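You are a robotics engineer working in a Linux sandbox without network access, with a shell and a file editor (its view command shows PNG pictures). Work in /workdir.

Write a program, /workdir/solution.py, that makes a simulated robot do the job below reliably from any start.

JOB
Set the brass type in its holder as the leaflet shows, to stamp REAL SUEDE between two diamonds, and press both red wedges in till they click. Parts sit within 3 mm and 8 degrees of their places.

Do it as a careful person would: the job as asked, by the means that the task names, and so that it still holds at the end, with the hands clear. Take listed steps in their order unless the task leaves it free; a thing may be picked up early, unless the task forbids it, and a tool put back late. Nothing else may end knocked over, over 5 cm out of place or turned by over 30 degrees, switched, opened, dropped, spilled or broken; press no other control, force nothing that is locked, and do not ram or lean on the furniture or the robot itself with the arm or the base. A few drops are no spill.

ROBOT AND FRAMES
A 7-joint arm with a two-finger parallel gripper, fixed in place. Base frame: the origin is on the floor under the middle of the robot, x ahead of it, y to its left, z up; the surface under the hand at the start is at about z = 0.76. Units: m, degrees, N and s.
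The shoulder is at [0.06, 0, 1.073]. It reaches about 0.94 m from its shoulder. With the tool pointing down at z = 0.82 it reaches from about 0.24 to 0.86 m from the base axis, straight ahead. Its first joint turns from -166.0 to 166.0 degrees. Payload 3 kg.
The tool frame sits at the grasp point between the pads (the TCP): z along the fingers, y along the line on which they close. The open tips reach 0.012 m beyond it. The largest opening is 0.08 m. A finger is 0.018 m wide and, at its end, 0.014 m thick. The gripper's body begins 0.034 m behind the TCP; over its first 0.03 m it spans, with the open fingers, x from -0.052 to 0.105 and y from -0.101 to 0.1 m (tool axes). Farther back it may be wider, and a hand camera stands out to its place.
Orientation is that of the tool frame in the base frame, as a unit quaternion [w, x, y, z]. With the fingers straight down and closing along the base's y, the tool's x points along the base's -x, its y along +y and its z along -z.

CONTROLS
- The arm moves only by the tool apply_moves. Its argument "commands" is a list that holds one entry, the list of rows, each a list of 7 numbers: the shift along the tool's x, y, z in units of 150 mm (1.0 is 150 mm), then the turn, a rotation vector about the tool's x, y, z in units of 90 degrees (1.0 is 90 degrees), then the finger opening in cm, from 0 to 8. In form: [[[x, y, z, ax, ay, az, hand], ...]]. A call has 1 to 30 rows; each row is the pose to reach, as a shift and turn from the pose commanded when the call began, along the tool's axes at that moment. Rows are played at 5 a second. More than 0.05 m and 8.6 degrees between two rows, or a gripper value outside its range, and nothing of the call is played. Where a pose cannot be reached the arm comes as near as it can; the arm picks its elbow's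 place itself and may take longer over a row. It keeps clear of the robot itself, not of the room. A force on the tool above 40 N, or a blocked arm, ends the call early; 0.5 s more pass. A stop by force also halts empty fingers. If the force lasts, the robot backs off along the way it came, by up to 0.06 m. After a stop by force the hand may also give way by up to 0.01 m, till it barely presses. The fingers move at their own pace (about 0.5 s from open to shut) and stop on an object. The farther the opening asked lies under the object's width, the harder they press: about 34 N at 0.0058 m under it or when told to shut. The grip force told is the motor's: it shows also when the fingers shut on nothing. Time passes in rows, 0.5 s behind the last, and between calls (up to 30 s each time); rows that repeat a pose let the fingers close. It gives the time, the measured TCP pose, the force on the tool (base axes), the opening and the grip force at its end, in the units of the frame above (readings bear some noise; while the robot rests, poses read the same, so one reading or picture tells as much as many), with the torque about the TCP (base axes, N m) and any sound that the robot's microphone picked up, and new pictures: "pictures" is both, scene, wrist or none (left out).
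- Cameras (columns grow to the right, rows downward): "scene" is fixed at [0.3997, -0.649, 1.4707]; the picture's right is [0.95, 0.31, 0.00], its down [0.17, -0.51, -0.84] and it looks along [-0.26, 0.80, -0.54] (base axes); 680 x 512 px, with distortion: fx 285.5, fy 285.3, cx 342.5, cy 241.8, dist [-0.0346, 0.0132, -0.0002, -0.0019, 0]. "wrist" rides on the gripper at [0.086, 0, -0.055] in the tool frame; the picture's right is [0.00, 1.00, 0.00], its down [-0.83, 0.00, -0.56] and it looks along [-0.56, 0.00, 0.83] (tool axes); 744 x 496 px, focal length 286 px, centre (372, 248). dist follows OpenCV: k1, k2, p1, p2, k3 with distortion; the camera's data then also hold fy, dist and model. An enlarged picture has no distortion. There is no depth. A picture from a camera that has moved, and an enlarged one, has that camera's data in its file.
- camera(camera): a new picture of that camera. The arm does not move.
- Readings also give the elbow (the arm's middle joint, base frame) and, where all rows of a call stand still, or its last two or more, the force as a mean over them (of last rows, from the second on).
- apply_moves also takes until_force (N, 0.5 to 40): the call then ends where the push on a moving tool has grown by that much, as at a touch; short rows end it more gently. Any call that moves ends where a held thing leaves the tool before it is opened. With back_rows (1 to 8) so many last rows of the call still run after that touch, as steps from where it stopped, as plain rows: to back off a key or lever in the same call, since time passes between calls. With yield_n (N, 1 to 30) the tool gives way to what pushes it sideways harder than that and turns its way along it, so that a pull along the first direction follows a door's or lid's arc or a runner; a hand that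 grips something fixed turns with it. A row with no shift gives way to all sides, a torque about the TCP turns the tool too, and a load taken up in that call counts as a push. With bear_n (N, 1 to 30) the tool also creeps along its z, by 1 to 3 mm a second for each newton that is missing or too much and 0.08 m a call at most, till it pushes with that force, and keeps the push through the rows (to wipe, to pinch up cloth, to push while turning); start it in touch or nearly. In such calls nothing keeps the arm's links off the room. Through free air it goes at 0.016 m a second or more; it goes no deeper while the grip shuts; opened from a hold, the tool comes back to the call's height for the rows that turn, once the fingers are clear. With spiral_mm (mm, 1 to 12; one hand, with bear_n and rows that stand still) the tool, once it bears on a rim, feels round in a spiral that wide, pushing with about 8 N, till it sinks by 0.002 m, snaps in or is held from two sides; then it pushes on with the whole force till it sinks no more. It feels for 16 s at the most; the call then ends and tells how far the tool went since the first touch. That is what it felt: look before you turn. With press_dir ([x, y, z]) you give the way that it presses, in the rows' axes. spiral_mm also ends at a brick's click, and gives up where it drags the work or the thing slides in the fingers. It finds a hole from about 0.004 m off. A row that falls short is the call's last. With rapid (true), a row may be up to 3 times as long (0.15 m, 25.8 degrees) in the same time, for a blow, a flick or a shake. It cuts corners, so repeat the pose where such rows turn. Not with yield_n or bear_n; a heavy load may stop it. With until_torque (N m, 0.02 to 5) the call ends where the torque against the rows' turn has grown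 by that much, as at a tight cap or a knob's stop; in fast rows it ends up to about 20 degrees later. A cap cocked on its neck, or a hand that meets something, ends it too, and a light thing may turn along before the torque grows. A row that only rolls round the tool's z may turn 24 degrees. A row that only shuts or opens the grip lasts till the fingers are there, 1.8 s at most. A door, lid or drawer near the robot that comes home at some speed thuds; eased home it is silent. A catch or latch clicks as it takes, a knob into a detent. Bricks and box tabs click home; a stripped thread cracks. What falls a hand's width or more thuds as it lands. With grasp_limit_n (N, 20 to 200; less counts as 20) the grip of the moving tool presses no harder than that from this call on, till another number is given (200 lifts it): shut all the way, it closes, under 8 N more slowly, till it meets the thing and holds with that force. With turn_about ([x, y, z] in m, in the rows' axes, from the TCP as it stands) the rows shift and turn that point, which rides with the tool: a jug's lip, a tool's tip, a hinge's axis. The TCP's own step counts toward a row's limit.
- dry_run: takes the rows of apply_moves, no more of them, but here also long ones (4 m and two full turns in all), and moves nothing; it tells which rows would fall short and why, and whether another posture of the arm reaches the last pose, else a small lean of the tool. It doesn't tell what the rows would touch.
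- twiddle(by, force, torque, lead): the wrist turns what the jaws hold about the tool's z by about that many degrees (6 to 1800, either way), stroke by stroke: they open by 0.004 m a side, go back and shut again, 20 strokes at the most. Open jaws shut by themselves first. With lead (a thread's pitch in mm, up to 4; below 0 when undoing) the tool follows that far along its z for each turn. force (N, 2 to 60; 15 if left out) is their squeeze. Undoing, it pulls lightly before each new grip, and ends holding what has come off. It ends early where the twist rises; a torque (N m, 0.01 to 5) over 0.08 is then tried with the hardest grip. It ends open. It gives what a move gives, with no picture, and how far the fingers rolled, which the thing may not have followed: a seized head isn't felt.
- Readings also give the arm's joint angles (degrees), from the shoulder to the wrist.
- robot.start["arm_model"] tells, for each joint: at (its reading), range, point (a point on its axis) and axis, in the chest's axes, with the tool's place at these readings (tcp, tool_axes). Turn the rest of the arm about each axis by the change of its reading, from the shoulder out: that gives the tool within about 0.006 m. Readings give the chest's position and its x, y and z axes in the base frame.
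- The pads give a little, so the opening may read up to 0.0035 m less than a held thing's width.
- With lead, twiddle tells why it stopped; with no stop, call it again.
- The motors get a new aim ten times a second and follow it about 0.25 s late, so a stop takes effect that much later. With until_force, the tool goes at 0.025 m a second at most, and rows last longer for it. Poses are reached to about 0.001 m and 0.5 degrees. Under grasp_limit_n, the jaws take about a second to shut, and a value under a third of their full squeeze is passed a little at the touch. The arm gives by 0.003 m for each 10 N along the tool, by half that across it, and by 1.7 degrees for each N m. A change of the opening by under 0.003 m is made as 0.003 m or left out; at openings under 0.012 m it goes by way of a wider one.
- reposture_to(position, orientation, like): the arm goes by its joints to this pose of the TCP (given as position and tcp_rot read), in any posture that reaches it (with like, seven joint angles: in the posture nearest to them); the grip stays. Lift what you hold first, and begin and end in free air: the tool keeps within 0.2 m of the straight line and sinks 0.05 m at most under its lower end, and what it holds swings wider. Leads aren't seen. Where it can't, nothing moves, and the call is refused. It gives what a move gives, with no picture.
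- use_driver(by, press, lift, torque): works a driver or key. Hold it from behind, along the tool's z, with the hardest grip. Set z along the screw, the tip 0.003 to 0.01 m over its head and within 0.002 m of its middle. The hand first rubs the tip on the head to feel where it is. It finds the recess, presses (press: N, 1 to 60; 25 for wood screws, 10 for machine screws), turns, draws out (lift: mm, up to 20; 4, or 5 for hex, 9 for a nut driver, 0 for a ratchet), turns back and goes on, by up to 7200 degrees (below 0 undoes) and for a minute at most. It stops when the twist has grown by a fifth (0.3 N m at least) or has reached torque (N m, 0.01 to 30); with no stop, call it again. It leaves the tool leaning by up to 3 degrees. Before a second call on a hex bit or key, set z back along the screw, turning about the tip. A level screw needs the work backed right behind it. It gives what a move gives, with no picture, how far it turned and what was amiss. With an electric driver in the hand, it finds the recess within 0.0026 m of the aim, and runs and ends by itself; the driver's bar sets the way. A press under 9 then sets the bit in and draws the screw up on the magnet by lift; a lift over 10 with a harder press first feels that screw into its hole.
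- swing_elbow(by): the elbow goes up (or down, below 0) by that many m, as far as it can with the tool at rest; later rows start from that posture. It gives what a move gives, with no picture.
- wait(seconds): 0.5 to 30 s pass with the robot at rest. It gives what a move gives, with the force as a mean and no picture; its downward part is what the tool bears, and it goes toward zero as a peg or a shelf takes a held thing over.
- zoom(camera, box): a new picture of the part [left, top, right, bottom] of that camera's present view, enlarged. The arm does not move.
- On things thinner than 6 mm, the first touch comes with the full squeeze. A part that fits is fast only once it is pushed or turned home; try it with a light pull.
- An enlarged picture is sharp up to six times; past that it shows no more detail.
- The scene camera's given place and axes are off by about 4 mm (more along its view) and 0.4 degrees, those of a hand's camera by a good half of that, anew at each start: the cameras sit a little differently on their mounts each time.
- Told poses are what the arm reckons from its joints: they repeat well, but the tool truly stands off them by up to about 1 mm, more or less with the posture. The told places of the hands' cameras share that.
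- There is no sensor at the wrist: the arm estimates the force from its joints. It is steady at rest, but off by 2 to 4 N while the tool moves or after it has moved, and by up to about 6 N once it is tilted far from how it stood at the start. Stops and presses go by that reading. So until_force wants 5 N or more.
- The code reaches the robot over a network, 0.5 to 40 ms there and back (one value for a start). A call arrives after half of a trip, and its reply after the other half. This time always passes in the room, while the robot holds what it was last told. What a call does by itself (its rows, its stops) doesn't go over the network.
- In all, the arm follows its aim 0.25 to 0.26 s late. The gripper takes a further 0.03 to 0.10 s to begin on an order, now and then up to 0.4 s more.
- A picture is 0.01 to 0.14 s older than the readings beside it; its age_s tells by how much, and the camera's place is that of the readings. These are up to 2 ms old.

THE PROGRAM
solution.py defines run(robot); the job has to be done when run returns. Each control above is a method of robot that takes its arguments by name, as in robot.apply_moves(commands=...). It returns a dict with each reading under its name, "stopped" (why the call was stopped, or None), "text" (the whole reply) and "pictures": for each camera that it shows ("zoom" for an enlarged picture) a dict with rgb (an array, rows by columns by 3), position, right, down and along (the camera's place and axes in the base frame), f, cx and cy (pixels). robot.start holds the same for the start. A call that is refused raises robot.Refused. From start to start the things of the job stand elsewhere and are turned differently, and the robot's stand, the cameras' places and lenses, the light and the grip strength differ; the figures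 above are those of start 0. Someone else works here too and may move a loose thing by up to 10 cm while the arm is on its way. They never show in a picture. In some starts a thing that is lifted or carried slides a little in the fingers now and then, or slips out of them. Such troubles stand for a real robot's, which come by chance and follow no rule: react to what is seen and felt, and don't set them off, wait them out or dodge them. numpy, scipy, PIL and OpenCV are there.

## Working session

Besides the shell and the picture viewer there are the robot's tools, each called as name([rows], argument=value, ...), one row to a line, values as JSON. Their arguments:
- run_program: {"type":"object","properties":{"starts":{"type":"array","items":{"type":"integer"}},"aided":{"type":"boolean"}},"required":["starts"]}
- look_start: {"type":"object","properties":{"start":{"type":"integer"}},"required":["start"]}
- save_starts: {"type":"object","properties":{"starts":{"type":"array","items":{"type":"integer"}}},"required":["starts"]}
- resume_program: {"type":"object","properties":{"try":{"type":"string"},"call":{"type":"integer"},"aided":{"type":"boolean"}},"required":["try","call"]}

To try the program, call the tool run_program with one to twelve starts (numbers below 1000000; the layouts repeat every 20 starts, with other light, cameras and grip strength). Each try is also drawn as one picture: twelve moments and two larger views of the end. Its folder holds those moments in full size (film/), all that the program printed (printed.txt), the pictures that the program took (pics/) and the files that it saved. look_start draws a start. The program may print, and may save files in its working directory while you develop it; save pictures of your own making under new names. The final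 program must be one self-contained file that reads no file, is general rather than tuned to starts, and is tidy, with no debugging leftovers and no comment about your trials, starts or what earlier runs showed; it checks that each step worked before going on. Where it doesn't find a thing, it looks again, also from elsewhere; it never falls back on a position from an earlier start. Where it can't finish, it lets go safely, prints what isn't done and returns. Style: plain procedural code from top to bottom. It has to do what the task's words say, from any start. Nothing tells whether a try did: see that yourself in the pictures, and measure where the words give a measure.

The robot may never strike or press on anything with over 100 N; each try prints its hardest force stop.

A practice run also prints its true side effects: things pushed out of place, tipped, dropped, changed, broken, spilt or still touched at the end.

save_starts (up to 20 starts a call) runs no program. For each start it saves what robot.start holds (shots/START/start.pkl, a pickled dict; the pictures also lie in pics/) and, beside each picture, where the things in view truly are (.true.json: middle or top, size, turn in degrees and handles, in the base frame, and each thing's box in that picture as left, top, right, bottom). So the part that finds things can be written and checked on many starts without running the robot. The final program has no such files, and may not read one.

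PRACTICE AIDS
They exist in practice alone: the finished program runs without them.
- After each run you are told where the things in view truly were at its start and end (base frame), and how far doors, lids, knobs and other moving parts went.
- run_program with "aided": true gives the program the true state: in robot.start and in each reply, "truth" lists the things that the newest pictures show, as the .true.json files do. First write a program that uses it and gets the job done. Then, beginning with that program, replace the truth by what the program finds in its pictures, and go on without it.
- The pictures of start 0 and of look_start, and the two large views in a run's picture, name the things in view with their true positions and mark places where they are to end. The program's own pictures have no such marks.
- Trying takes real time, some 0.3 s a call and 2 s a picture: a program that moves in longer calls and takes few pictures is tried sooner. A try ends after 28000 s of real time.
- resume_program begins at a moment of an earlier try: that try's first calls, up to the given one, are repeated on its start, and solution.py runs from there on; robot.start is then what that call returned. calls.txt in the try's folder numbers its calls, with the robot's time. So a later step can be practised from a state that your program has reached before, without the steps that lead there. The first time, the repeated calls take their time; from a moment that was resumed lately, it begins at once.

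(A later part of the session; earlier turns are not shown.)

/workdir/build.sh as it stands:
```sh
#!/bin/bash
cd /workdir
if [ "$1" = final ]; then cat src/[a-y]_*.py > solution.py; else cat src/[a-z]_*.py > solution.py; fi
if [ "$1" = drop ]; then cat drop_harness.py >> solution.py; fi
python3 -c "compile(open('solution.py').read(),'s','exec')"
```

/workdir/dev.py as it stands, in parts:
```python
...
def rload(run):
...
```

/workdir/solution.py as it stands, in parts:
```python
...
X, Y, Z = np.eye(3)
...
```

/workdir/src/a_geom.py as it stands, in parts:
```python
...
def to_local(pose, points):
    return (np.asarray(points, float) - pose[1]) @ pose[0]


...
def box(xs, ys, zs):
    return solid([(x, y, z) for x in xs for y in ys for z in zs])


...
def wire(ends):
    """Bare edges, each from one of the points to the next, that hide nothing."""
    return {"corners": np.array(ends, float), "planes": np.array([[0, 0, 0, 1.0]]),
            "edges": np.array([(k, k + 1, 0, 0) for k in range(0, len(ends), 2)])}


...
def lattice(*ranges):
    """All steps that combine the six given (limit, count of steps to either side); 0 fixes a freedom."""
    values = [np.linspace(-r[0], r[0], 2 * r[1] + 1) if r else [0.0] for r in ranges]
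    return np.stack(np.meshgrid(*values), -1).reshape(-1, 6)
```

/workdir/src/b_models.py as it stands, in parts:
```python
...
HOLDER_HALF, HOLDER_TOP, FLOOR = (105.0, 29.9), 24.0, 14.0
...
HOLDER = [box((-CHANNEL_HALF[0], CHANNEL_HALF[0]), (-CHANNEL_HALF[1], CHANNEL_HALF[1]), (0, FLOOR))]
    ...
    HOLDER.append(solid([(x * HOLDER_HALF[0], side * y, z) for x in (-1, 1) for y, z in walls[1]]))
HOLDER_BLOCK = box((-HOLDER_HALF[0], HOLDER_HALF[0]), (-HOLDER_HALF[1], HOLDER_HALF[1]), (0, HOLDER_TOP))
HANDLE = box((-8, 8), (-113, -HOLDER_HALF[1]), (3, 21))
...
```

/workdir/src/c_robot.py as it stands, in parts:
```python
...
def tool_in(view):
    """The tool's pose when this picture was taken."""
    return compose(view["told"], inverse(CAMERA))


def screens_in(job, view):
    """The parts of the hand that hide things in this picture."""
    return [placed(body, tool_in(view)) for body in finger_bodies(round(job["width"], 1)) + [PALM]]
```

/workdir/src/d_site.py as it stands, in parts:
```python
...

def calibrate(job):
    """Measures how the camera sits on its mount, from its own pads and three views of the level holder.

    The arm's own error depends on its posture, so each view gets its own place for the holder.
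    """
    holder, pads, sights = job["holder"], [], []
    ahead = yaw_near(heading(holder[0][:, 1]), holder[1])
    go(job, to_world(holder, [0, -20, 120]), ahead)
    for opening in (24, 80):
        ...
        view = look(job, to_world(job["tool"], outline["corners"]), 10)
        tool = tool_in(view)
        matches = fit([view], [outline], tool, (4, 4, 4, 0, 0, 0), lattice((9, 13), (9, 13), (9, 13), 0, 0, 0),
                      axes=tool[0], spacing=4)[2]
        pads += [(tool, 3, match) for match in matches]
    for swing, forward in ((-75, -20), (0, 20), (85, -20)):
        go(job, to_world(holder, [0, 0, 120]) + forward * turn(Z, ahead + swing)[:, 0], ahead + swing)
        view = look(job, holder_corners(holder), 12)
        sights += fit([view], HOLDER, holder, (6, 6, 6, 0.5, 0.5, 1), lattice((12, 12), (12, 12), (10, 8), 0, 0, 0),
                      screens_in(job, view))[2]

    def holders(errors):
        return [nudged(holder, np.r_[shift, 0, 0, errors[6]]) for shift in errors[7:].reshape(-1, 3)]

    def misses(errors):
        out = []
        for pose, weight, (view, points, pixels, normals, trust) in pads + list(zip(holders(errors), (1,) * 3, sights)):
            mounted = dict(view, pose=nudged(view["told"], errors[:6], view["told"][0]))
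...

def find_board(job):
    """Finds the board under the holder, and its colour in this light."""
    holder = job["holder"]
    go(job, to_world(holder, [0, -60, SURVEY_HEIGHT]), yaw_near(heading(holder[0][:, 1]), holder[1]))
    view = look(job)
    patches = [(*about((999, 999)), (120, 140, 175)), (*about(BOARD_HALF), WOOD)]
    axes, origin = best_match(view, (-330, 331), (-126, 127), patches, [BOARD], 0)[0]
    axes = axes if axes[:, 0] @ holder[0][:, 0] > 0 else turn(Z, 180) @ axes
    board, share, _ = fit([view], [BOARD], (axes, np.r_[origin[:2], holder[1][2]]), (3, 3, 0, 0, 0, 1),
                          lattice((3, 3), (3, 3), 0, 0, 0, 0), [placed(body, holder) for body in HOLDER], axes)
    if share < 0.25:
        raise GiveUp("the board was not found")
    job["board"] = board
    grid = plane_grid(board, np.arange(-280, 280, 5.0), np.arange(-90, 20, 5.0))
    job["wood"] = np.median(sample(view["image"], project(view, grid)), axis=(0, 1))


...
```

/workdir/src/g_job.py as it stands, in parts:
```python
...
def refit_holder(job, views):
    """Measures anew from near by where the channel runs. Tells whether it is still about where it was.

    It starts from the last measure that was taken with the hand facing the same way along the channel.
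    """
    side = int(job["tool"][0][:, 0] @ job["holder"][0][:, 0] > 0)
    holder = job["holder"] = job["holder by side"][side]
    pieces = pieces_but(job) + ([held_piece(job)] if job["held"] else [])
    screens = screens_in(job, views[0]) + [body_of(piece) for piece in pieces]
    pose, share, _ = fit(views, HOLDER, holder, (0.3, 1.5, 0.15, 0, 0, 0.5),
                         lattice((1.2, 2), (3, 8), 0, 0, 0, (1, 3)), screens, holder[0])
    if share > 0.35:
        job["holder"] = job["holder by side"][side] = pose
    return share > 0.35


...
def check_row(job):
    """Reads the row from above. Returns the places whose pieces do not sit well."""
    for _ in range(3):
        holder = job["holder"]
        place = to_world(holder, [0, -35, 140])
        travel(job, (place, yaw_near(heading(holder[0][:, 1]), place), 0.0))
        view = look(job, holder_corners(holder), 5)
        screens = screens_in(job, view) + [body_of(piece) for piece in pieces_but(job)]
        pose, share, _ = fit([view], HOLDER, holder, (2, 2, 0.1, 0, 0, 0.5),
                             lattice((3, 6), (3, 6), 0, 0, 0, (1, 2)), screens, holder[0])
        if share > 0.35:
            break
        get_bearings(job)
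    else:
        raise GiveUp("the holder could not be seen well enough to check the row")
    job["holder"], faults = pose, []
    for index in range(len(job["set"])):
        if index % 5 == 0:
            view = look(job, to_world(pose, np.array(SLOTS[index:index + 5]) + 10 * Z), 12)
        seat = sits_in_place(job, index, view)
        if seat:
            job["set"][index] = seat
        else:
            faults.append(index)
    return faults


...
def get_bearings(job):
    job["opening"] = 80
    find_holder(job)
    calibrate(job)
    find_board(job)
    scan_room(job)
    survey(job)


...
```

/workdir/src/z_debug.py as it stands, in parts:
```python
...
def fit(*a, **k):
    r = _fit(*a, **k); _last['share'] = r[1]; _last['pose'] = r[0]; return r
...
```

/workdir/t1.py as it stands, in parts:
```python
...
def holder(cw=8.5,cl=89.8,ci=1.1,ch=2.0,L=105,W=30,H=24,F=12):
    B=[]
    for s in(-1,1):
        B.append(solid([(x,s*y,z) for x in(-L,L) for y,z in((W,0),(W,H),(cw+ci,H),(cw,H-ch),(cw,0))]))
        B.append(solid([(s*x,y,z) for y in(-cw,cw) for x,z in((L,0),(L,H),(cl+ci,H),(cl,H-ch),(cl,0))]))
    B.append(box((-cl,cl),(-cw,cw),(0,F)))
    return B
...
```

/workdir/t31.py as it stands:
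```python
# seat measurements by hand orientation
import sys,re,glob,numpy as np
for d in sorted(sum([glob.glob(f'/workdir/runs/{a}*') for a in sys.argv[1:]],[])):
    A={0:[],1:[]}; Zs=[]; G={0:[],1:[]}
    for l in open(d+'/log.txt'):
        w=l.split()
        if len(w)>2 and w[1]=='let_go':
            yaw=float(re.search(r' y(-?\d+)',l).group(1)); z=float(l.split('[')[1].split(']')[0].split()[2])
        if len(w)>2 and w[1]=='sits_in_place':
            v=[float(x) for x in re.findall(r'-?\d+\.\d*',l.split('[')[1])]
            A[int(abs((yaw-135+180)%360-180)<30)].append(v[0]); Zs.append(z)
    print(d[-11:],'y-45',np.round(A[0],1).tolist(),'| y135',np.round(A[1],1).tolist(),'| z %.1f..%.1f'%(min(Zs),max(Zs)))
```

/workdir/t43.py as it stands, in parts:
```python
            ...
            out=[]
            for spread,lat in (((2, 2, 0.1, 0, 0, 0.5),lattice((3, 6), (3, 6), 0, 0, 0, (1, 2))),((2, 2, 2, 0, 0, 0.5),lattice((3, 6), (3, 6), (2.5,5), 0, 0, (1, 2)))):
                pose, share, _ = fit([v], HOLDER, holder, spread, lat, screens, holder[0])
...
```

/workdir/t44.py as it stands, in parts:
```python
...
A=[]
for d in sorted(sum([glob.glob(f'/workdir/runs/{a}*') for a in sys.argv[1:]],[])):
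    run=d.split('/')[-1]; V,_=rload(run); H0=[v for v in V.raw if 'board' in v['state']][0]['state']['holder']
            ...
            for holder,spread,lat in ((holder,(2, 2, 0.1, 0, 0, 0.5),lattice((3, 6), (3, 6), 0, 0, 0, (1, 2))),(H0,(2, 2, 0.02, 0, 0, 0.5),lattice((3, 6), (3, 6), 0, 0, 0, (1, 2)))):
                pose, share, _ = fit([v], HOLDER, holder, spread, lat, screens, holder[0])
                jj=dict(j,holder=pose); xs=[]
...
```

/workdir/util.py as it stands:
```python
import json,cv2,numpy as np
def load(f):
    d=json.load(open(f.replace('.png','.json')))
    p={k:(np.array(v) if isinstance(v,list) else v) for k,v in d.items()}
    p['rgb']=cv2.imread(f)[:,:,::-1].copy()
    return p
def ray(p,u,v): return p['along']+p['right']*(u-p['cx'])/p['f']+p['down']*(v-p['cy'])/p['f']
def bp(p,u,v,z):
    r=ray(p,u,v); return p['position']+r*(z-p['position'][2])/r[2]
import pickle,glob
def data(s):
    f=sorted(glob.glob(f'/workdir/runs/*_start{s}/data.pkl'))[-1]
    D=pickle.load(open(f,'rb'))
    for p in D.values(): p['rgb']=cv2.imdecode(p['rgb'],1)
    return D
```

View /workdir/pics/m.png

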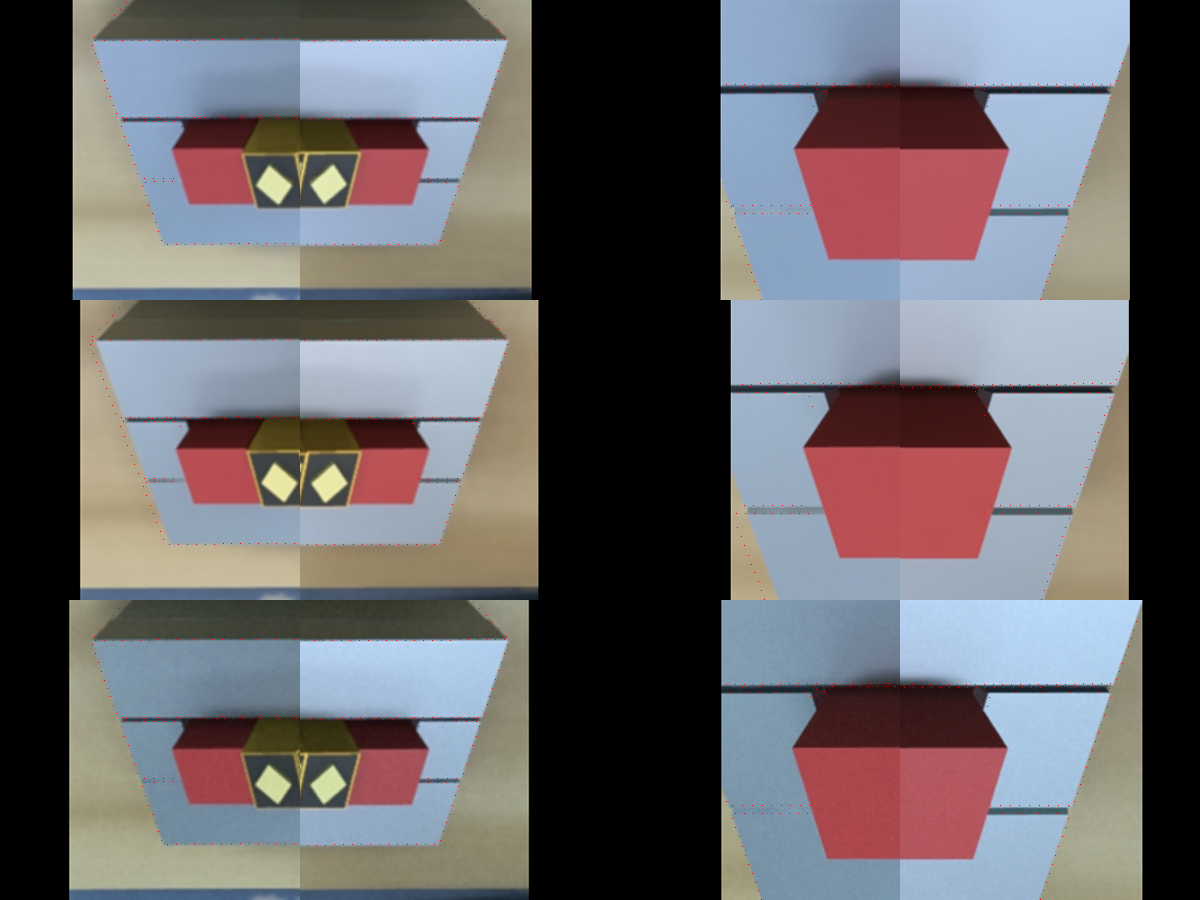

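```bash
cd /workdir && python3 - <<'E'
s=open('t43.py').read()
s=s.replace("A=[]\n","A=[]\nENDS = wire([(x * HOLDER_HALF[0], y * HOLDER_HALF[1], HOLDER_TOP) for x in (-1, 1) for y in (-1, 1)])\n",1)
s=s.replace("for spread,lat in (((2, 2, 0.1, 0, 0, 0.5),lattice((3, 6), (3, 6), 0, 0, 0, (1, 2))),((2, 2, 2, 0, 0, 0.5),lattice((3, 6), (3, 6), (2.5,5), 0, 0, (1, 2)))):","for B,spread,lat in ((HOLDER,(2, 2, 0.1, 0, 0, 0.5),lattice((3, 6), (3, 6), 0, 0, 0, (1, 2))),(HOLDER+4*[ENDS],(2, 2, 2, 0, 0, 0.5),lattice((3, 6), (3, 6), (2,4), 0, 0, (1, 2)))):")
s=s.replace("fit([v], HOLDER,","fit([v], B,")
open('t44.py','w').write(s)
E
time timeout 570 python3 t44.py 028 029 030
```

```text
_start81 513.6 [ 0.8  0.2 -1.4 -1.8 -0.6  0.2  0.9] [ 0.8 -0.6 -0.3 -0.9  0.1  0.4  0.9] 0.77 0.80
start111 618.4 [ 0.8  1.3 -1.9 -2.4 -2.3 -0.6  0.3] [ 0.8  0.3 -0.6 -1.2 -1.5 -0.3  0.3] 0.76 0.77
start112 544.6 [ 0.7  1.  -1.7 -1.3  0.3 -0.2  0.5] [ 0.7  0.  -0.5 -0.2  0.9  0.2  0.5] 0.72 0.75
start115 541.5 [ 0.8  0.6 -1.5 -1.2 -0.5  0.1  0.9] [ 0.8 -0.4 -0.2 -0.2  0.1  0.3  1. ] 0.76 0.80
start115 635.1 [ 0.8  1.2 -1.2 -0.9 -0.3  0.4  0.6] [0.8 0.1 0.1 0.3 0.4 0.7 0.5] 0.75 0.80
69
[[ 0.74  0.09 -0.52 -0.43  0.35  0.56  0.48]
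 [ 0.77 -0.17 -0.3  -0.25  0.43  0.54  0.48]]
[[0.03 0.44 0.37 0.42 0.58 0.75 0.22]
 [0.02 0.44 0.25 0.31 0.52 0.73 0.22]]
[[ 0.65 -1.12 -1.94 -2.38 -2.28 -1.73  0.19]
 [ 0.7  -1.59 -0.87 -1.17 -1.52 -1.71  0.19]]
[[0.79 1.34 0.74 0.25 1.39 2.24 1.27]
 [0.82 0.88 0.86 0.35 1.46 2.28 1.3 ]]
real	0m25.800s
user	0m49.021s
sys	0m1.713s
```

```bash
cd /workdir && python3 - <<'E'
p='src/b_models.py'; s=open(p).read()
old='''HOLDER_BLOCK = box('''
new='''# The two short ends give the holder's distance and its place lengthwise best, so they can be counted more often.
HOLDER_ENDS = [wire([(x * HOLDER_HALF[0], y * HOLDER_HALF[1], HOLDER_TOP) for x in (-1, 1) for y in (-1, 1)])] * 4
HOLDER_BLOCK = box('''
assert s.count(old)==1; open(p,'w').write(s.replace(old,new))
p='src/g_job.py'; s=open(p).read()
old='''        pose, share, _ = fit([view], HOLDER, holder, (2, 2, 0.1, 0, 0, 0.5),
                             lattice((3, 6), (3, 6), 0, 0, 0, (1, 2)), screens, holder[0])'''
new='''        pose, share, _ = fit([view], HOLDER + HOLDER_ENDS, holder, (2, 2, 2, 0, 0, 0.5),
                             lattice((3, 6), (3, 6), (2, 4), 0, 0, (1, 2)), screens, holder[0])'''
assert s.count(old)==1; open(p,'w').write(s.replace(old,new))
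E
cat > t46.py <<'E'
from dev import *
import inspect as I, dev
src=open('/workdir/src/d_site.py').read(); src=src[src.index('def calibrate'):src.index('def find_board')]
A=[]
for d in sorted(sum([glob.glob(f'/workdir/runs/{a}*') for a in sys.argv[1:]],[])):
    run=d.split('/')[-1]; V,_=rload(run)
    k1=[k for k,v in enumerate(V.raw) if np.any(v['state']['mount'])][0]; out=[]
    for variant in (src,src.replace('fit([view], HOLDER,','fit([view], HOLDER + HOLDER_ENDS,')):
        G=dict(vars(dev)); ks=iter(range(k1-5,k1)); job=dict(V.raw[k1-5]['state']); nxt=[k1-5]
        def sf(job,*a): job['width']=V.raw[nxt[0]]['state']['width']; job['tool']=tool_in(V.raw[nxt[0]])
        def lk(job,*a):
            nxt[0]+=1; return V[nxt[0]-1]
        G.update(go=lambda *a,**k:None,set_fingers=sf,look=lk); exec(variant,G); G['calibrate'](job)
        H=job['holder']; out.append(np.r_[H[1][2]-769,to_local(H,job['holder by side'][0][1]),to_local(H,job['holder by side'][1][1]),job['mount']])
    A.append(out)
    if np.abs(out[0]-out[1]).max()>.5: print(run[-8:],out[0][:7].round(1),out[1][:7].round(1),(out[1]-out[0])[7:].round(2))
A=np.array(A); print(len(A)); print(A.mean(0)[:,:7]); print(A.std(0)[:,:7]); print(np.abs(A).max(0)[:,:7])
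E
time timeout 570 python3 t46.py 026 027 028 029 030
```

```text
_start69 [ 0.6  0.7  0.3 -1.1  1.1  0.7 -0.3] [-0.4 -0.2 -0.  -0.1 -0.7  0.3  0. ] [-0.03  0.01 -0.    0.01  0.02 -0.01]
_start76 [ 0.2 -0.9  0.2  0.4  0.4 -0.   0.1] [ 0.2  0.3  0.1  0.1  0.2 -0.2  0. ] [ 0.04 -0.2   0.08 -0.12 -0.02  0.  ]
_start98 [ 0.5 -0.9 -0.  -0.2 -1.9  0.  -0.5] [-0.7 -0.3 -0.3  0.6 -0.6 -0.2  0.4] [ 0.01  0.24 -0.11  0.15 -0.    0.01]
start102 [-0.1 -0.3  0.3  0.3  1.9 -0.1  0.7] [-0.1  0.   0.1  0.1  0.5 -0.3  0.4] [ 0.08 -0.32  0.12 -0.19 -0.04  0.02]
start104 [ 1.1 -0.5  0.5 -0.3 -1.2 -0.3 -0.8] [-0.   0.2  0.2  0.5 -0.1 -0.5  0.1] [ 0.02  0.19 -0.09  0.12 -0.01 -0.  ]
start105 [-0.3 -1.2 -0.3  0.1  0.6  0.2  0.3] [-0.3  0.  -0.4 -0.4  0.3  0.   0.4] [ 0.08 -0.22  0.09 -0.14 -0.04  0.02]
start107 [ 1.2  1.1  0.2 -0.9  0.7  0.8 -1.2] [ 0.1 -0.1 -0.1 -0.1  0.1  0.5 -0.4] [ 0.04  0.18 -0.08  0.11 -0.02  0.01]
start111 [ 1.4 -0.9  0.2 -1.  -1.9  0.4 -1.1] [ 0.2 -0.3  0.  -0.1 -0.6  0.2 -0.1] [-0.01  0.29 -0.13  0.19  0.   -0.01]
start113 [ 1.   1.  -0.  -0.8  0.7  0.4 -0.7] [-0.1 -0.2 -0.3 -0.1  0.   0.2  0.2] [ 0.05  0.24 -0.09  0.14 -0.03  0.01]
37
[[-0.03 -0.2   0.01  0.1  -0.01  0.08 -0.02]
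 [-0.19 -0.08 -0.1   0.08 -0.12 -0.03  0.04]]
[[0.59 0.71 0.4  0.48 0.85 0.52 0.44]
 [0.37 0.58 0.38 0.32 0.58 0.51 0.29]]
[[1.42 1.76 1.02 1.08 1.99 1.49 1.22]
 [1.08 1.67 0.97 0.83 1.85 1.43 0.67]]
real	0m46.519s
user	1m20.513s
sys	0m5.689s
```

```bash
cd /workdir && python3 - <<'E'
p='src/d_site.py'; s=open(p).read()
old='''        sights += fit([view], HOLDER, holder, (6, 6, 6, 0.5, 0.5, 1), lattice((12, 12), (12, 12), (10, 8), 0, 0, 0),
                      screens_in(job, view))[2]'''
new='''        sights += fit([view], HOLDER + HOLDER_ENDS, holder, (6, 6, 6, 0.5, 0.5, 1),
                      lattice((12, 12), (12, 12), (10, 8), 0, 0, 0), screens_in(job, view))[2]'''
assert s.count(old)==1; open(p,'w').write(s.replace(old,new))
E
awk 'length>120' src/[a-y]*.py; ./build.sh dev
```

```text
(no output)
```

run_program(starts=[77,111,103,120,121,122])

```text
start 77: the program ran to its end; ended at 694 s after 587 calls; force stops 0; side effects: none; picture: runs/031_start77/film.png
truly, at the start (base frame, m): diamond type middle [0.279, 0.602, 0.781], turned -45.0 degrees; letter r type middle [0.485, 0.231, 0.781], turned 43.0 degrees; letter e type middle [0.203, 0.513, 0.781], turned 45.0 degrees; letter a type middle [0.172, 0.616, 0.781], turned -45.0 degrees; letter l type middle [0.309, 0.571, 0.781], turned -45.0 degrees; blank spacer middle [0.313, 0.335, 0.778], turned 7.0 degrees; letter s type middle [0.528, 0.284, 0.781], turned 130.0 degrees; letter u type middle [0.255, 0.554, 0.781], turned 120.0 degrees; letter e type middle [0.202, 0.586, 0.781], turned -45.0 degrees; letter d type middle [0.451, 0.27, 0.781], turned -170.0 degrees; letter e type middle [0.571, 0.327, 0.781], turned -10.0 degrees; diamond type middle [0.529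, 0.352, 0.781], turned -45.0 degrees; red locking wedge middle [0.282, 0.52, 0.777], turned 153.0 degrees; red locking wedge middle [0.573, 0.214, 0.779], turned -45.0 degrees; letter p type middle [0.482, 0.306, 0.781], turned -45.0 degrees; letter o type middle [0.527, 0.168, 0.781], turned -45.0 degrees
truly, at the end (base frame, m): diamond type middle [0.351, 0.486, 0.795], turned -45.0 degrees; letter r type middle [0.436, 0.401, 0.795], turned -45.0 degrees; letter e type middle [0.36, 0.478, 0.795], turned -45.0 degrees; letter a type middle [0.419, 0.418, 0.795], turned -45.0 degrees; letter l type middle [0.411, 0.426, 0.795], turned -45.0 degrees; blank spacer middle [0.402, 0.435, 0.792], turned -45.0 degrees; letter s type middle [0.394, 0.443, 0.795], turned -45.0 degrees; letter u type middle [0.385, 0.452, 0.795], turned -45.0 degrees; letter e type middle [0.428, 0.409, 0.795], turned -45.0 degrees; letter d type middle [0.368, 0.469, 0.795], turned -45.0 degrees; letter e type middle [0.377, 0.461, 0.795], turned -45.0 degrees; diamond type middle [0.445, 0.393, 0.795], turned 135.0 degrees; red locking wedge middle [0.34, 0.497, 0.793], turned 45.0 degrees; red locking wedge middle [0.455, 0.383, 0.793], turned 135.0 degrees; type holder middle [0.368, 0.411, 0.781], turned -45.0 degrees; type board middle [0.373, 0.415, 0.764], turned -45.0 degrees
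Done: the row is set and both wedges have clicked.

start 111: the program ran to its end; ended at 560 s after 498 calls; force stops 0; side effects: none; picture: runs/031_start111/film.png
truly, at the start (base frame, m): diamond type middle [0.244, 0.708, 0.781], turned -45.0 degrees; letter r type middle [0.431, 0.334, 0.781], turned -45.0 degrees; letter e type middle [0.165, 0.615, 0.781], turned -53.0 degrees; letter a type middle [0.136, 0.722, 0.781], turned -45.0 degrees; letter l type middle [0.274, 0.677, 0.781], turned -45.0 degrees; blank spacer middle [0.537, 0.493, 0.766], turned 40.0 degrees; letter s type middle [0.477, 0.381, 0.781], turned -45.0 degrees; letter u type middle [0.197, 0.661, 0.781], turned -45.0 degrees; letter e type middle [0.167, 0.692, 0.781], turned -45.0 degrees; letter d type middle [0.4, 0.365, 0.781], turned -45.0 degrees; letter e type middle [0.508, 0.418, 0.781], turned -98.0 degrees; diamond type middle [0.494, 0.458, 0.781], turned -45.0 degrees; red locking wedge middle [0.228, 0.631, 0.779], turned -45.0 degrees; red locking wedge middle [0.561, 0.32, 0.777], turned -17.0 degrees; letter o type middle [0.491, 0.274, 0.781], turned -45.0 degrees; letter f type middle [0.508, 0.351, 0.781], turned -45.0 degrees
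truly, at the end (base frame, m): diamond type middle [0.315, 0.594, 0.795], turned -45.0 degrees; letter r type middle [0.401, 0.508, 0.795], turned -45.0 degrees; letter e type middle [0.34, 0.568, 0.795], turned -45.0 degrees; letter a type middle [0.383, 0.525, 0.795], turned -45.0 degrees; letter l type middle [0.375, 0.534, 0.795], turned -45.0 degrees; blank spacer middle [0.366, 0.542, 0.792], turned 135.0 degrees; letter s type middle [0.357, 0.551, 0.795], turned -45.0 degrees; letter u type middle [0.348, 0.559, 0.795], turned -45.0 degrees; letter e type middle [0.393, 0.516, 0.795], turned -45.0 degrees; letter d type middle [0.332, 0.576, 0.795], turned -45.0 degrees; letter e type middle [0.323, 0.585, 0.795], turned -45.0 degrees; diamond type middle [0.409, 0.499, 0.795], turned 135.0 degrees; red locking wedge middle [0.42, 0.489, 0.793], turned -135.0 degrees; red locking wedge middle [0.305, 0.603, 0.793], turned 135.0 degrees; type holder middle [0.333, 0.517, 0.781], turned -45.0 degrees; type board middle [0.337, 0.521, 0.764], turned -45.0 degrees
Done: the row is set and both wedges have clicked.

start 103: the program ran to its end; ended at 696 s after 620 calls; force stops 0; side effects: none; picture: runs/031_start103/film.png
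truly, at the start (base frame, m): diamond type middle [0.179, 0.629, 0.781], turned -85.0 degrees; letter r type middle [0.36, 0.264, 0.781], turned -45.0 degrees; letter e type middle [0.097, 0.55, 0.781], turned 56.0 degrees; letter a type middle [0.085, 0.651, 0.781], turned -55.0 degrees; letter l type middle [0.203, 0.607, 0.781], turned -45.0 degrees; blank spacer middle [0.323, 0.221, 0.768], turned 136.0 degrees; letter s type middle [0.406, 0.311, 0.781], turned -45.0 degrees; letter u type middle [0.126, 0.59, 0.781], turned -45.0 degrees; letter e type middle [0.096, 0.621, 0.781], turned -45.0 degrees; letter d type middle [0.329, 0.294, 0.781], turned -45.0 degrees; letter e type middle [0.453, 0.357, 0.781], turned -45.0 degrees; diamond type middle [0.423, 0.388, 0.781], turned -45.0 degrees; red locking wedge middle [0.157, 0.56, 0.779], turned -45.0 degrees; red locking wedge middle [0.467, 0.25, 0.779], turned -45.0 degrees; letter b type middle [0.11, 0.513, 0.781], turned -45.0 degrees; type board middle [0.266, 0.451, 0.764], turned -45.0 degrees
truly, at the end (base frame, m): diamond type middle [0.243, 0.523, 0.795], turned 135.0 degrees; letter r type middle [0.33, 0.436, 0.795], turned -45.0 degrees; letter e type middle [0.27, 0.496, 0.795], turned -45.0 degrees; letter a type middle [0.313, 0.453, 0.795], turned -45.0 degrees; letter l type middle [0.304, 0.462, 0.795], turned -45.0 degrees; blank spacer middle [0.296, 0.47, 0.792], turned 135.0 degrees; letter s type middle [0.287, 0.479, 0.795], turned -45.0 degrees; letter u type middle [0.279, 0.487, 0.795], turned -45.0 degrees; letter e type middle [0.253, 0.514, 0.795], turned -45.0 degrees; letter d type middle [0.261, 0.505, 0.795], turned -45.0 degrees; letter e type middle [0.322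, 0.445, 0.795], turned -45.0 degrees; diamond type middle [0.338, 0.428, 0.795], turned 135.0 degrees; red locking wedge middle [0.349, 0.418, 0.793], turned -135.0 degrees; red locking wedge middle [0.234, 0.533, 0.793], turned 135.0 degrees; type holder middle [0.262, 0.446, 0.781], turned -45.0 degrees; type board middle [0.266, 0.451, 0.764], turned -45.0 degrees
Done: the row is set and both wedges have clicked.

start 120: the program ran to its end; ended at 552 s after 483 calls; force stops 0; side effects: none; picture: runs/031_start120/film.png
truly, at the start (base frame, m): diamond type middle [0.334, 0.529, 0.781], turned -103.0 degrees; letter r type middle [0.537, 0.158, 0.781], turned -45.0 degrees; letter e type middle [0.257, 0.438, 0.781], turned -45.0 degrees; letter a type middle [0.243, 0.545, 0.781], turned -45.0 degrees; letter l type middle [0.374, 0.489, 0.781], turned 54.0 degrees; blank spacer middle [0.569, 0.135, 0.778], turned -67.0 degrees; letter s type middle [0.583, 0.204, 0.781], turned -45.0 degrees; letter u type middle [0.303, 0.484, 0.781], turned -45.0 degrees; letter e type middle [0.273, 0.515, 0.781], turned -45.0 degrees; letter d type middle [0.506, 0.188, 0.781], turned -45.0 degrees; letter e type middle [0.63, 0.251, 0.781], turned -45.0 degrees; diamond type middle [0.6, 0.281, 0.781], turned -45.0 degrees; red locking wedge middle [0.334, 0.454, 0.779], turned -45.0 degrees; red locking wedge middle [0.649, 0.165, 0.777], turned 86.0 degrees; letter b type middle [0.287, 0.407, 0.781], turned -45.0 degrees; type holder middle [0.439, 0.34, 0.781], turned -45.0 degrees
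truly, at the end (base frame, m): diamond type middle [0.421, 0.417, 0.795], turned 135.0 degrees; letter r type middle [0.507, 0.33, 0.795], turned -45.0 degrees; letter e type middle [0.498, 0.339, 0.795], turned -45.0 degrees; letter a type middle [0.49, 0.347, 0.795], turned -45.0 degrees; letter l type middle [0.481, 0.356, 0.795], turned -45.0 degrees; blank spacer middle [0.473, 0.365, 0.792], turned 135.0 degrees; letter s type middle [0.464, 0.374, 0.795], turned -45.0 degrees; letter u type middle [0.455, 0.383, 0.795], turned -45.0 degrees; letter e type middle [0.447, 0.391, 0.795], turned -45.0 degrees; letter d type middle [0.438, 0.4, 0.795], turned -45.0 degrees; letter e type middle [0.429, 0.408, 0.795], turned -45.0 degrees; diamond type middle [0.516, 0.322, 0.795], turned 135.0 degrees; red locking wedge middle [0.526, 0.312, 0.793], turned -135.0 degrees; red locking wedge middle [0.411, 0.427, 0.793], turned 135.0 degrees; type holder middle [0.439, 0.34, 0.781], turned -45.0 degrees; type board middle [0.443, 0.344, 0.764], turned -45.0 degrees
Done: the row is set and both wedges have clicked.

start 121: the program ran to its end; ended at 567 s after 491 calls; force stops 0; side effects: none; picture: runs/031_start121/film.png
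truly, at the start (base frame, m): diamond type middle [0.35, 0.672, 0.781], turned -45.0 degrees; letter r type middle [0.537, 0.299, 0.781], turned -45.0 degrees; letter e type middle [0.262, 0.6, 0.781], turned 171.0 degrees; letter a type middle [0.243, 0.687, 0.781], turned -45.0 degrees; letter l type middle [0.361, 0.636, 0.781], turned -112.0 degrees; blank spacer middle [0.57, 0.399, 0.778], turned 36.0 degrees; letter s type middle [0.583, 0.346, 0.781], turned -45.0 degrees; letter u type middle [0.303, 0.626, 0.781], turned -45.0 degrees; letter e type middle [0.27, 0.635, 0.781], turned -133.0 degrees; letter d type middle [0.518, 0.332, 0.781], turned 147.0 degrees; letter e type middle [0.63, 0.392, 0.781], turned -45.0 degrees; diamond type middle [0.6, 0.423, 0.781], turned -45.0 degrees; red locking wedge middle [0.32, 0.591, 0.777], turned 0.0 degrees; red locking wedge middle [0.64, 0.272, 0.777], turned -12.0 degrees; letter b type middle [0.287, 0.549, 0.781], turned -45.0 degrees; type board middle [0.443, 0.486, 0.764], turned -45.0 degrees
truly, at the end (base frame, m): diamond type middle [0.421, 0.558, 0.795], turned -45.0 degrees; letter r type middle [0.507, 0.472, 0.795], turned -45.0 degrees; letter e type middle [0.43, 0.55, 0.795], turned -45.0 degrees; letter a type middle [0.49, 0.489, 0.795], turned -45.0 degrees; letter l type middle [0.481, 0.498, 0.795], turned -45.0 degrees; blank spacer middle [0.473, 0.506, 0.792], turned 135.0 degrees; letter s type middle [0.464, 0.515, 0.795], turned -45.0 degrees; letter u type middle [0.456, 0.524, 0.795], turned -45.0 degrees; letter e type middle [0.447, 0.532, 0.795], turned -45.0 degrees; letter d type middle [0.438, 0.541, 0.795], turned -45.0 degrees; letter e type middle [0.498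, 0.481, 0.795], turned -45.0 degrees; diamond type middle [0.516, 0.464, 0.795], turned 135.0 degrees; red locking wedge middle [0.411, 0.568, 0.793], turned -45.0 degrees; red locking wedge middle [0.526, 0.453, 0.793], turned 135.0 degrees; type holder middle [0.439, 0.482, 0.781], turned -45.0 degrees; type board middle [0.444, 0.486, 0.764], turned -45.0 degrees
Done: the row is set and both wedges have clicked.

start 122: the program ran to its end; ended at 540 s after 463 calls; force stops 0; side effects: none; picture: runs/031_start122/film.png
truly, at the start (base frame, m): diamond type middle [0.314, 0.708, 0.781], turned -45.0 degrees; letter r type middle [0.501, 0.335, 0.781], turned -45.0 degrees; letter e type middle [0.221, 0.615, 0.781], turned -45.0 degrees; letter a type middle [0.188, 0.713, 0.781], turned -168.0 degrees; letter l type middle [0.345, 0.678, 0.781], turned -45.0 degrees; blank spacer middle [0.686, 0.388, 0.778], turned -13.0 degrees; letter s type middle [0.548, 0.381, 0.781], turned -45.0 degrees; letter u type middle [0.267, 0.646, 0.781], turned 19.0 degrees; letter e type middle [0.237, 0.692, 0.781], turned -45.0 degrees; letter d type middle [0.459, 0.359, 0.781], turned 145.0 degrees; letter e type middle [0.575, 0.427, 0.781], turned 47.0 degrees; diamond type middle [0.564, 0.458, 0.781], turned -45.0 degrees; red locking wedge middle [0.298, 0.631, 0.779], turned -45.0 degrees; red locking wedge middle [0.609, 0.321, 0.779], turned -45.0 degrees; letter b type middle [0.251, 0.584, 0.781], turned -45.0 degrees
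truly, at the end (base frame, m): diamond type middle [0.385, 0.593, 0.795], turned -45.0 degrees; letter r type middle [0.471, 0.508, 0.795], turned -45.0 degrees; letter e type middle [0.462, 0.516, 0.795], turned -45.0 degrees; letter a type middle [0.454, 0.525, 0.795], turned -45.0 degrees; letter l type middle [0.446, 0.533, 0.795], turned -45.0 degrees; blank spacer middle [0.437, 0.542, 0.792], turned -45.0 degrees; letter s type middle [0.429, 0.551, 0.795], turned -45.0 degrees; letter u type middle [0.42, 0.559, 0.795], turned -45.0 degrees; letter e type middle [0.411, 0.568, 0.795], turned -45.0 degrees; letter d type middle [0.403, 0.576, 0.795], turned -45.0 degrees; letter e type middle [0.394, 0.584, 0.795], turned -45.0 degrees; diamond type middle [0.48, 0.499, 0.795], turned 135.0 degrees; red locking wedge middle [0.49, 0.489, 0.793], turned 135.0 degrees; red locking wedge middle [0.375, 0.603, 0.793], turned -45.0 degrees; type holder middle [0.404, 0.517, 0.781], turned -45.0 degrees; type board middle [0.408, 0.521, 0.764], turned -45.0 degrees
Done: the row is set and both wedges have clicked.
```

```bash
cd /workdir && cp solution.py good_v6.py; python3 odd.py 031 | grep -v -E "straighten_arm|survey" | cut -c1-135 | head -60; python3 t31.py 031 | cut -c1-170; python3 -m pyflakes --version 2>/dev/null
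```

```text
## 031_start103 695.4  end 14
   [3 E]  153.7 note_reading -> stopped in row 5: the held thing left the tool | None | F[4.1, -1.2, -0.1] w0.0 [193.6 31.3 65. ] 
   [3 E]  153.7 pick -> False set [193.5 31. 24.3] y135 p0 cost 1.1 open 26 w0.0 
   [6 spacer]  339.9 refit_holder -> True 0.77 [ 2.41 0.63 -0.45] -45.05 
   [6 spacer]  345.1 note_reading -> stopped in row 9: TOUCH | None | F[0.7, -1.8, 0.3] w15.5 [-0.4 0.1 38.3] 
   [7 S]  363.6 refit_holder -> True 0.83 [1.71 0.34 0. ] -44.90 
   [8 U]  385.8 refit_holder -> True 0.87 [ 2.19 0.21 -0.31] -44.85 
   [9 E]  407.1 note_reading -> stopped in row 1: the held thing left the tool | None | F[-0.3, -1.3, 0.4] w0.0 [-246.2 -34.2 68.7] 
   [9 E]  407.1 insert -> False 
   [9 E]  460.1 refit_holder -> True 0.86 [2.19 0.35 0.14] -44.90 
   [10 D]  483.7 refit_holder -> True 0.84 [ 2.19 0.31 -0.53] -44.82 
   [11 E]  577.0 refit_holder -> True 0.68 [2.19 0.44 0.2 ] -45.44 
   [13 wedge]  653.4 refit_holder -> True 0.74 [ 1.59 0.12 -0.35] -45.04 
    .s .s .s .X.s .s ..m.s .m.t.s .s .s .sr..m.s .s .m.tr.rrm.s .m.s .s
## 031_start111 559.6  end 14
   [7 S]  337.6 sits_in_place -> v86 True 0.82 [-1.95 -0.04 0.46] 
   [8 U]  360.7 sits_in_place -> v91 True 0.82 [-1.63 -0.32 0.09] 
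    .s .s .s .s .s .m.s .m.t.s .s .s .s .s .s .m.s .t.s
## 031_start120 551.4  end 14
   [12 diamond]  370.6 note_reading -> stopped in row 5: the held thing left the tool | None | F[0.5, 0.0, 2.2] w0.6 [-206.3 13.2 68.5]
   [12 diamond]  370.6 pick -> False set [-206.1 13.2 24.3] y76 p-0 cost 1.0 open 26 w0.6 
    .s .s .s .s .s .s .s .s .s .s .s .s .X.t..s .m.t.s
## 031_start121 566.5  end 14
    .m.tR.s .s .s .s .s .s .s .s .s .s .s .s .m.s .m.t.s
## 031_start122 539.0  end 14
    .s .s .s .s .s .m.s rr...mrr..s .s .s .s .s .s .m.s .s
## 031_start77 692.7  end 14
   [0 wedge]  74.7 refit_holder -> True 0.81 [-2.2 1.56 0.39] -45.04 
   [0 wedge]  83.8 sits_in_place -> v36 False 0.82 [-2.85 -0.03 1.59] 
   [0 wedge]  108.1 refit_holder -> True 0.77 [-1.95 -0.88 0.33] -45.03 
   [0 wedge]  121.1 refit_holder -> True 0.80 [-2.41 1.54 0.25] -45.04 
   [0 wedge]  122.7 refit_holder -> True 0.78 [-2.26 1.48 0.1 ] -44.94 
   [0 wedge]  133.0 refit_holder -> True 0.76 [-2.15 1.63 0.44] -45.07 
   [1 diamond]  160.7 refit_holder -> True 0.67 [2.01 1.54 0.28] -44.99 
   [2 R]  186.4 refit_holder -> True 0.76 [1.88 1.82 0.33] -44.98 
   [3 E]  211.2 refit_holder -> True 0.77 [1.59 1.98 0.52] -44.98 
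   [4 A]  236.7 refit_holder -> True 0.79 [1.5 1.77 0.3 ] -44.98 
   [5 L]  282.1 refit_holder -> True 0.78 [1.7 1.85 0.39] -44.97 
   [6 spacer]  328.7 sits_in_place -> v97 True 0.93 [-2.59 -0.21 -0.04] 
   [7 S]  347.4 refit_holder -> True 0.86 [2.24 1.77 0.34] -44.99 
   [8 U]  372.9 refit_holder -> True 0.80 [-1.72 1.41 0.27] -45.00 
   [8 U]  378.4 note_reading -> stopped in row 9: TOUCH | None | F[-0.7, 3.0, 0.8] w15.2 [-26.3 0.1 38.7] 
   [8 U]  382.8 sits_in_place -> v107 True 0.81 [-1.81 -0.26 0.15] 
   [9 E]  397.1 refit_holder -> True 0.78 [-1.52 1.69 0.37] -44.94 
   [10 D]  423.8 refit_holder -> True 0.86 [2.24 1.7 0.31] -44.98 
   [11 E]  448.7 refit_holder -> True 0.75 [-1.59 1.63 0.19] -44.94 
   [11 E]  457.7 sits_in_place -> v122 True 0.81 [-2.24 0.11 0.16] 
   [12 diamond]  493.9 refit_holder -> True 0.81 [3.55 1.75 0.4 ] -44.99 
   [12 diamond]  496.7 note_reading -> stopped in row 4: TOUCH | None | F[-1.3, 0.5, 2.1] w15.2 [-73.6 -0.3 59.4] 
   [12 diamond]  498.4 refit_holder -> True 0.82 [2.34 1.93 0.45] -44.92 
   [12 diamond]  508.4 sits_in_place -> v133 True 0.91 [ 1.93 -0.48 0.02] 
   [13 wedge]  512.9 check_row -> [] [-0.3 -0.1 0.2 0.4 0.6 0.8 0.9 1.1 1.4 1.6 1.8 2. 2.1] 
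   [13 wedge]  593.9 refit_holder -> True 0.77 [-1.95 1.23 0.3 ] -45.09 
   [13 wedge]  599.4 note_reading -> stopped in row 7: TOUCH | None | F[0.9, -0.1, 1.6] w15.2 [-86.3 -0.3 42.5] 
   [13 wedge]  601.8 refit_holder -> True 0.80 [-1.88 1.52 0.26] -45.02 
   [13 wedge]  607.7 note_reading -> stopped in row 5: TOUCH | None | F[0.0, 0.3, 5.5] w15.2 [-88.1 -0.2 47.3] 
   [13 wedge]  610.1 refit_holder -> True 0.80 [-1.91 1.44 0.33] -44.99 
   [13 wedge]  617.0 note_reading -> stopped in row 8: TOUCH | None | F[1.8, 0.0, 2.2] w15.2 [-85. 0.3 39. ] 
   [13 wedge]  619.5 refit_holder -> True 0.78 [-1.94 1.3 0.39] -45.01 
   [13 wedge]  626.5 note_reading -> stopped in row 6: TOUCH | None | F[-1.1, 2.3, 0.5] w15.2 [-87.2 0.7 45.8] 
31_start103 y-45 [-0.6, 0.6, 0.3] | y135 [0.1, -0.5, -0.2, 0.4, 0.6, 0.2, 0.0, -0.4, -0.1, -0.1, 0.6] | z 37.6..40.2
31_start111 y-45 [-0.7] | y135 [0.1, -0.5, 0.9, -1.2, -1.0, -0.2, -2.0, -1.6, -1.0, -0.6, -0.2, 0.0, 0.5] | z 38.0..40.6
31_start120 y-45 [-0.1, -0.4, -0.1] | y135 [0.2, -0.8, -0.1, 0.1, -0.0, -0.7, -0.8, -0.8, -0.8, -0.7, 0.3] | z 38.0..40.8
31_start121 y-45 [-0.8, 0.0, -0.5, -1.0, -0.3] | y135 [0.2, -0.1, -0.5, -0.3, 0.1, 0.5, -0.1, -0.5, -0.6] | z 38.3..40.6
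31_start122 y-45 [-0.2, -0.8, 0.3, -0.2, -0.0, -0.3, -0.9] | y135 [-0.8, -0.4, -0.4, 0.0, -0.2, -0.8, -1.0] | z 38.2..40.3
031_start77 y-45 [-2.8, -0.0, -2.6, -1.8, -1.0, -2.2, -0.2] | y135 [-0.4, 0.1, 0.7, 0.9, 1.1, -0.1, 1.0, 1.9] | z 37.5..40.2
```

```bash
cd /workdir && grep calibrate runs/031_start77/log.txt | cut -c1-170; awk '$1>585' runs/031_start77/log.txt | grep -v -E "route|straighten" | sed 's/  */ /g' | cut -c1-125 | head -40; grep -E "check_grip" runs/031_start77/log.txt | sed 's/  */ /g' | cut -d' ' -f7- | head -12 | paste - - -
```

```text
  23.5  calibrate -> [-0.37  2.48 -2.04 -0.23 -0.02  0.19] [395.42 438.63 767.98] -45.00 [[-1.6, 1.0, -0.2], [2.0, 1.2, 0.1]] 
 589.2 pick -> True set [-59. -91.6 24.3] y90 p0 cost 1.1 open 26 w15.2 
 593.9 check_grip -> v148 True 0.83 [-5.54 0.02 11.77] pitch 0.1 
 593.9 refit_holder -> True 0.77 [-1.95 1.23 0.3 ] -45.09 
 599.4 note_reading -> stopped in row 7: TOUCH | None | F[0.9, -0.1, 1.6] w15.2 [-86.3 -0.3 42.5] 
 601.8 check_grip -> v150 True 0.83 [-5.66 0.01 11.79] pitch 0.4 
 601.8 refit_holder -> True 0.80 [-1.88 1.52 0.26] -45.02 
 607.7 note_reading -> stopped in row 5: TOUCH | None | F[0.0, 0.3, 5.5] w15.2 [-88.1 -0.2 47.3] 
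 610.1 check_grip -> v152 True 0.84 [-5.6 -0.01 11.72] pitch 0.4 
 610.1 refit_holder -> True 0.80 [-1.91 1.44 0.33] -44.99 
 617.0 note_reading -> stopped in row 8: TOUCH | None | F[1.8, 0.0, 2.2] w15.2 [-85. 0.3 39. ] 
 619.5 check_grip -> v154 True 0.86 [-5.6 -0.01 11.7 ] pitch 0.4 
 619.5 refit_holder -> True 0.78 [-1.94 1.3 0.39] -45.01 
 626.5 note_reading -> stopped in row 6: TOUCH | None | F[-1.1, 2.3, 0.5] w15.2 [-87.2 0.7 45.8] 
 627.6 insert -> False 
 630.4 check_grip -> v156 True 0.77 [-5.83 -0.03 11.68] pitch 1.1 
 634.5 let_go [-63.2 -75.6 22.9] y-45 p0 F[-1.5, 1.6, 5.3][76, 24, -13, 137, 15, 20, 96] sw 34 p0
 637.7 park -> True wedge[-57.9 -76.6 9.8] y0 0.00 
 638.5 inspect -> v158 wedge[-59.2 -76.2 10.2] y90 1.41 
 647.2 pick -> True set [-63.7 -76.2 24.3] y-45 p0 cost 1.0 open 26 w15.2 
 649.0 check_grip -> v160 True 0.81 [-6.45 -0.08 12.79] pitch -0.1 
 649.0 refit_holder -> True 0.78 [-2.11 1.37 0.21] -45.00 
 655.0 let_go [-85.9 0.5 40.2] y-45 p-0 F[2.9, 0.3, 4.3][77, 30, -15, 122, 14, 30, 97] sw 40 p-0
 657.7 sits_in_place -> v162 True 0.81 [-0.15 0.16 1.83] 
 661.8 check_row -> [] [-0.3 -0.1 0.1 0.3 0.5 0.6 0.8 1. 1.2 1.5 1.7 1.9 2.1] 
 666.6 refit_holder -> True 0.71 [-1.82 1.25 0.24] -45.02 
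 675.5 note_reading -> None | snap | F[-3.0, -3.9, 20.4] w0.0 [-85.9 0.5 47.7] 
 678.0 press_wedge -> True 
 688.4 survey -> v175 n=4 B[-152.9 -103.1 11. ] y0 1.87; P[156.4 -36.8 11. ] y-0 1.86; F[242. -36.8 11. ] y0 1.83; O[ 284.9 -
 688.4 restore P[156.6 -37.1 10.8] y-0 1.86
 688.4 restore F[242.5 -37. 10.8] y-0 1.84
 688.4 restore O[ 285.5 -102.8 10.8] y0 1.86
 688.4 restore B[-152.8 -103.1 10.8] y0 1.87
 692.7 check_row -> [] [-0.2 -0. 0.2 0.4 0.7 0.8 1. 1.2 1.5 1.7 1.8 2. 2.2 0.3] 
 692.7 end 14
0.88 [-6.3 -0.02 12.65] pitch -0.0 	0.86 [-5.43 -0.05 11.03] pitch -0.3 	0.88 [-5.46 -0.04 11.03] pitch -0.3 
0.70 [ 2.76 -0.02 12.69] pitch -0.1 	0.72 [ 3.57 0. 12.46] pitch 0.2 	0.71 [ 3.68 0.03 11.96] pitch 0.2 
0.73 [ 3.09 0.02 11.7 ] pitch 0.2 	0.74 [-1.67 -0.05 11.04] pitch -0.1 	0.73 [ 3.77 0.07 12.61] pitch 0.2 
0.87 [-7.45 -0.03 14.22] pitch 0.0 	0.72 [ 3.24 -0.01 11.33] pitch -0.1 	0.67 [-5.27 -0.08 12.22] pitch 0.0 
```

```bash
cd /workdir && ./build.sh final && python3 - <<'E'
import ast,re,pickle,glob,json,numpy as np
s=open('solution.py').read(); t=ast.parse(s)
loads={n.id for n in ast.walk(t) if isinstance(n,ast.Name) and isinstance(n.ctx,ast.Load)}
top=set()
for n in t.body:
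    if isinstance(n,(ast.FunctionDef,ast.ClassDef)): top.add(n.name)
    elif isinstance(n,(ast.Import,ast.ImportFrom)): top|={a.asname or a.name for a in n.names}
    else: top|={m.id for m in ast.walk(n) if isinstance(m,ast.Name) and isinstance(m.ctx,ast.Store)}
print('unused top',top-loads)
for f in [n for n in t.body if isinstance(n,ast.FunctionDef)]:
    st={m.id for m in ast.walk(f) if isinstance(m,ast.Name) and isinstance(m.ctx,ast.Store)}|{a.arg for m in ast.walk(f) if isinstance(m,ast.arguments) for a in m.args}
    ld={m.id for m in ast.walk(f) if isinstance(m,ast.Name) and isinstance(m.ctx,ast.Load)}
    if st-ld-{'_'}: print(f.name,st-ld)
print(re.findall(r'open\(|pickle|imwrite|truth|aided|sleep|print\(',s), len(s.split('\n')))
Z=set();C=set();Y=set()
for d in sorted(glob.glob('shots/*')):
    st=pickle.load(open(d+'/start.pkl','rb')); C.add((tuple(np.round(st['chest position'],3)),round(st['position'][2],2)))
    for f in glob.glob(d+'/pics/*.true.json'):
        T=json.load(open(f)); T=T if isinstance(T,list) else T.get('things',T)
        for th in T:
            if 'board' in th['name']: Z.add(round(th['centre'][2],3)); Y.add(round(th['yaw']))
print(len(glob.glob('shots/*')),Z,Y,C)
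E
grep -n "#" solution.py | grep -v -- "-----"
```

```text
unused top set()
unexplained {'_', 'count'}
['print(', 'print(', 'print('] 1783
20 {0.764} {-45} {((np.float64(0.0), np.float64(0.0), np.float64(1.073)), 1.12), ((np.float64(0.0), np.float64(0.0), np.float64(1.073)), 1.05), ((np.float64(0.0), np.float64(0.0), np.float64(1.073)), 1.03), ((np.float64(-0.0), np.float64(-0.0), np.float64(1.073)), 1.09), ((np.float64(0.0), np.float64(0.0), np.float64(1.073)), 1.07), ((np.float64(-0.0), np.float64(-0.0), np.float64(1.073)), 1.11), ((np.float64(-0.0), np.float64(0.0), np.float64(1.073)), 1.04), ((np.float64(-0.0), np.float64(-0.0), np.float64(1.073)), 1.02), ((np.float64(0.0), np.float64(0.0), np.float64(1.073)), 1.08), ((np.float64(0.0), np.float64(-0.0), np.float64(1.073)), 1.06), ((np.float64(0.0), np.float64(-0.0), np.float64(1.073)), 1.1), ((np.float64(0.0), np.float64(-0.0), np.float64(1.073)), 1.01)}
272:# The two short ends give the holder's distance and its place lengthwise best, so they can be counted more often.
281:# Outlines of the mirrored letters as seen from above, in tenths of a mm; a bar begins a hole.
306:# A piece's frame is at its middle, z toward its face; "type" is a piece of type that has not been read.
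321:# The row from right to left as the leaflet has it, and the middle of each piece's place in the holder.
```

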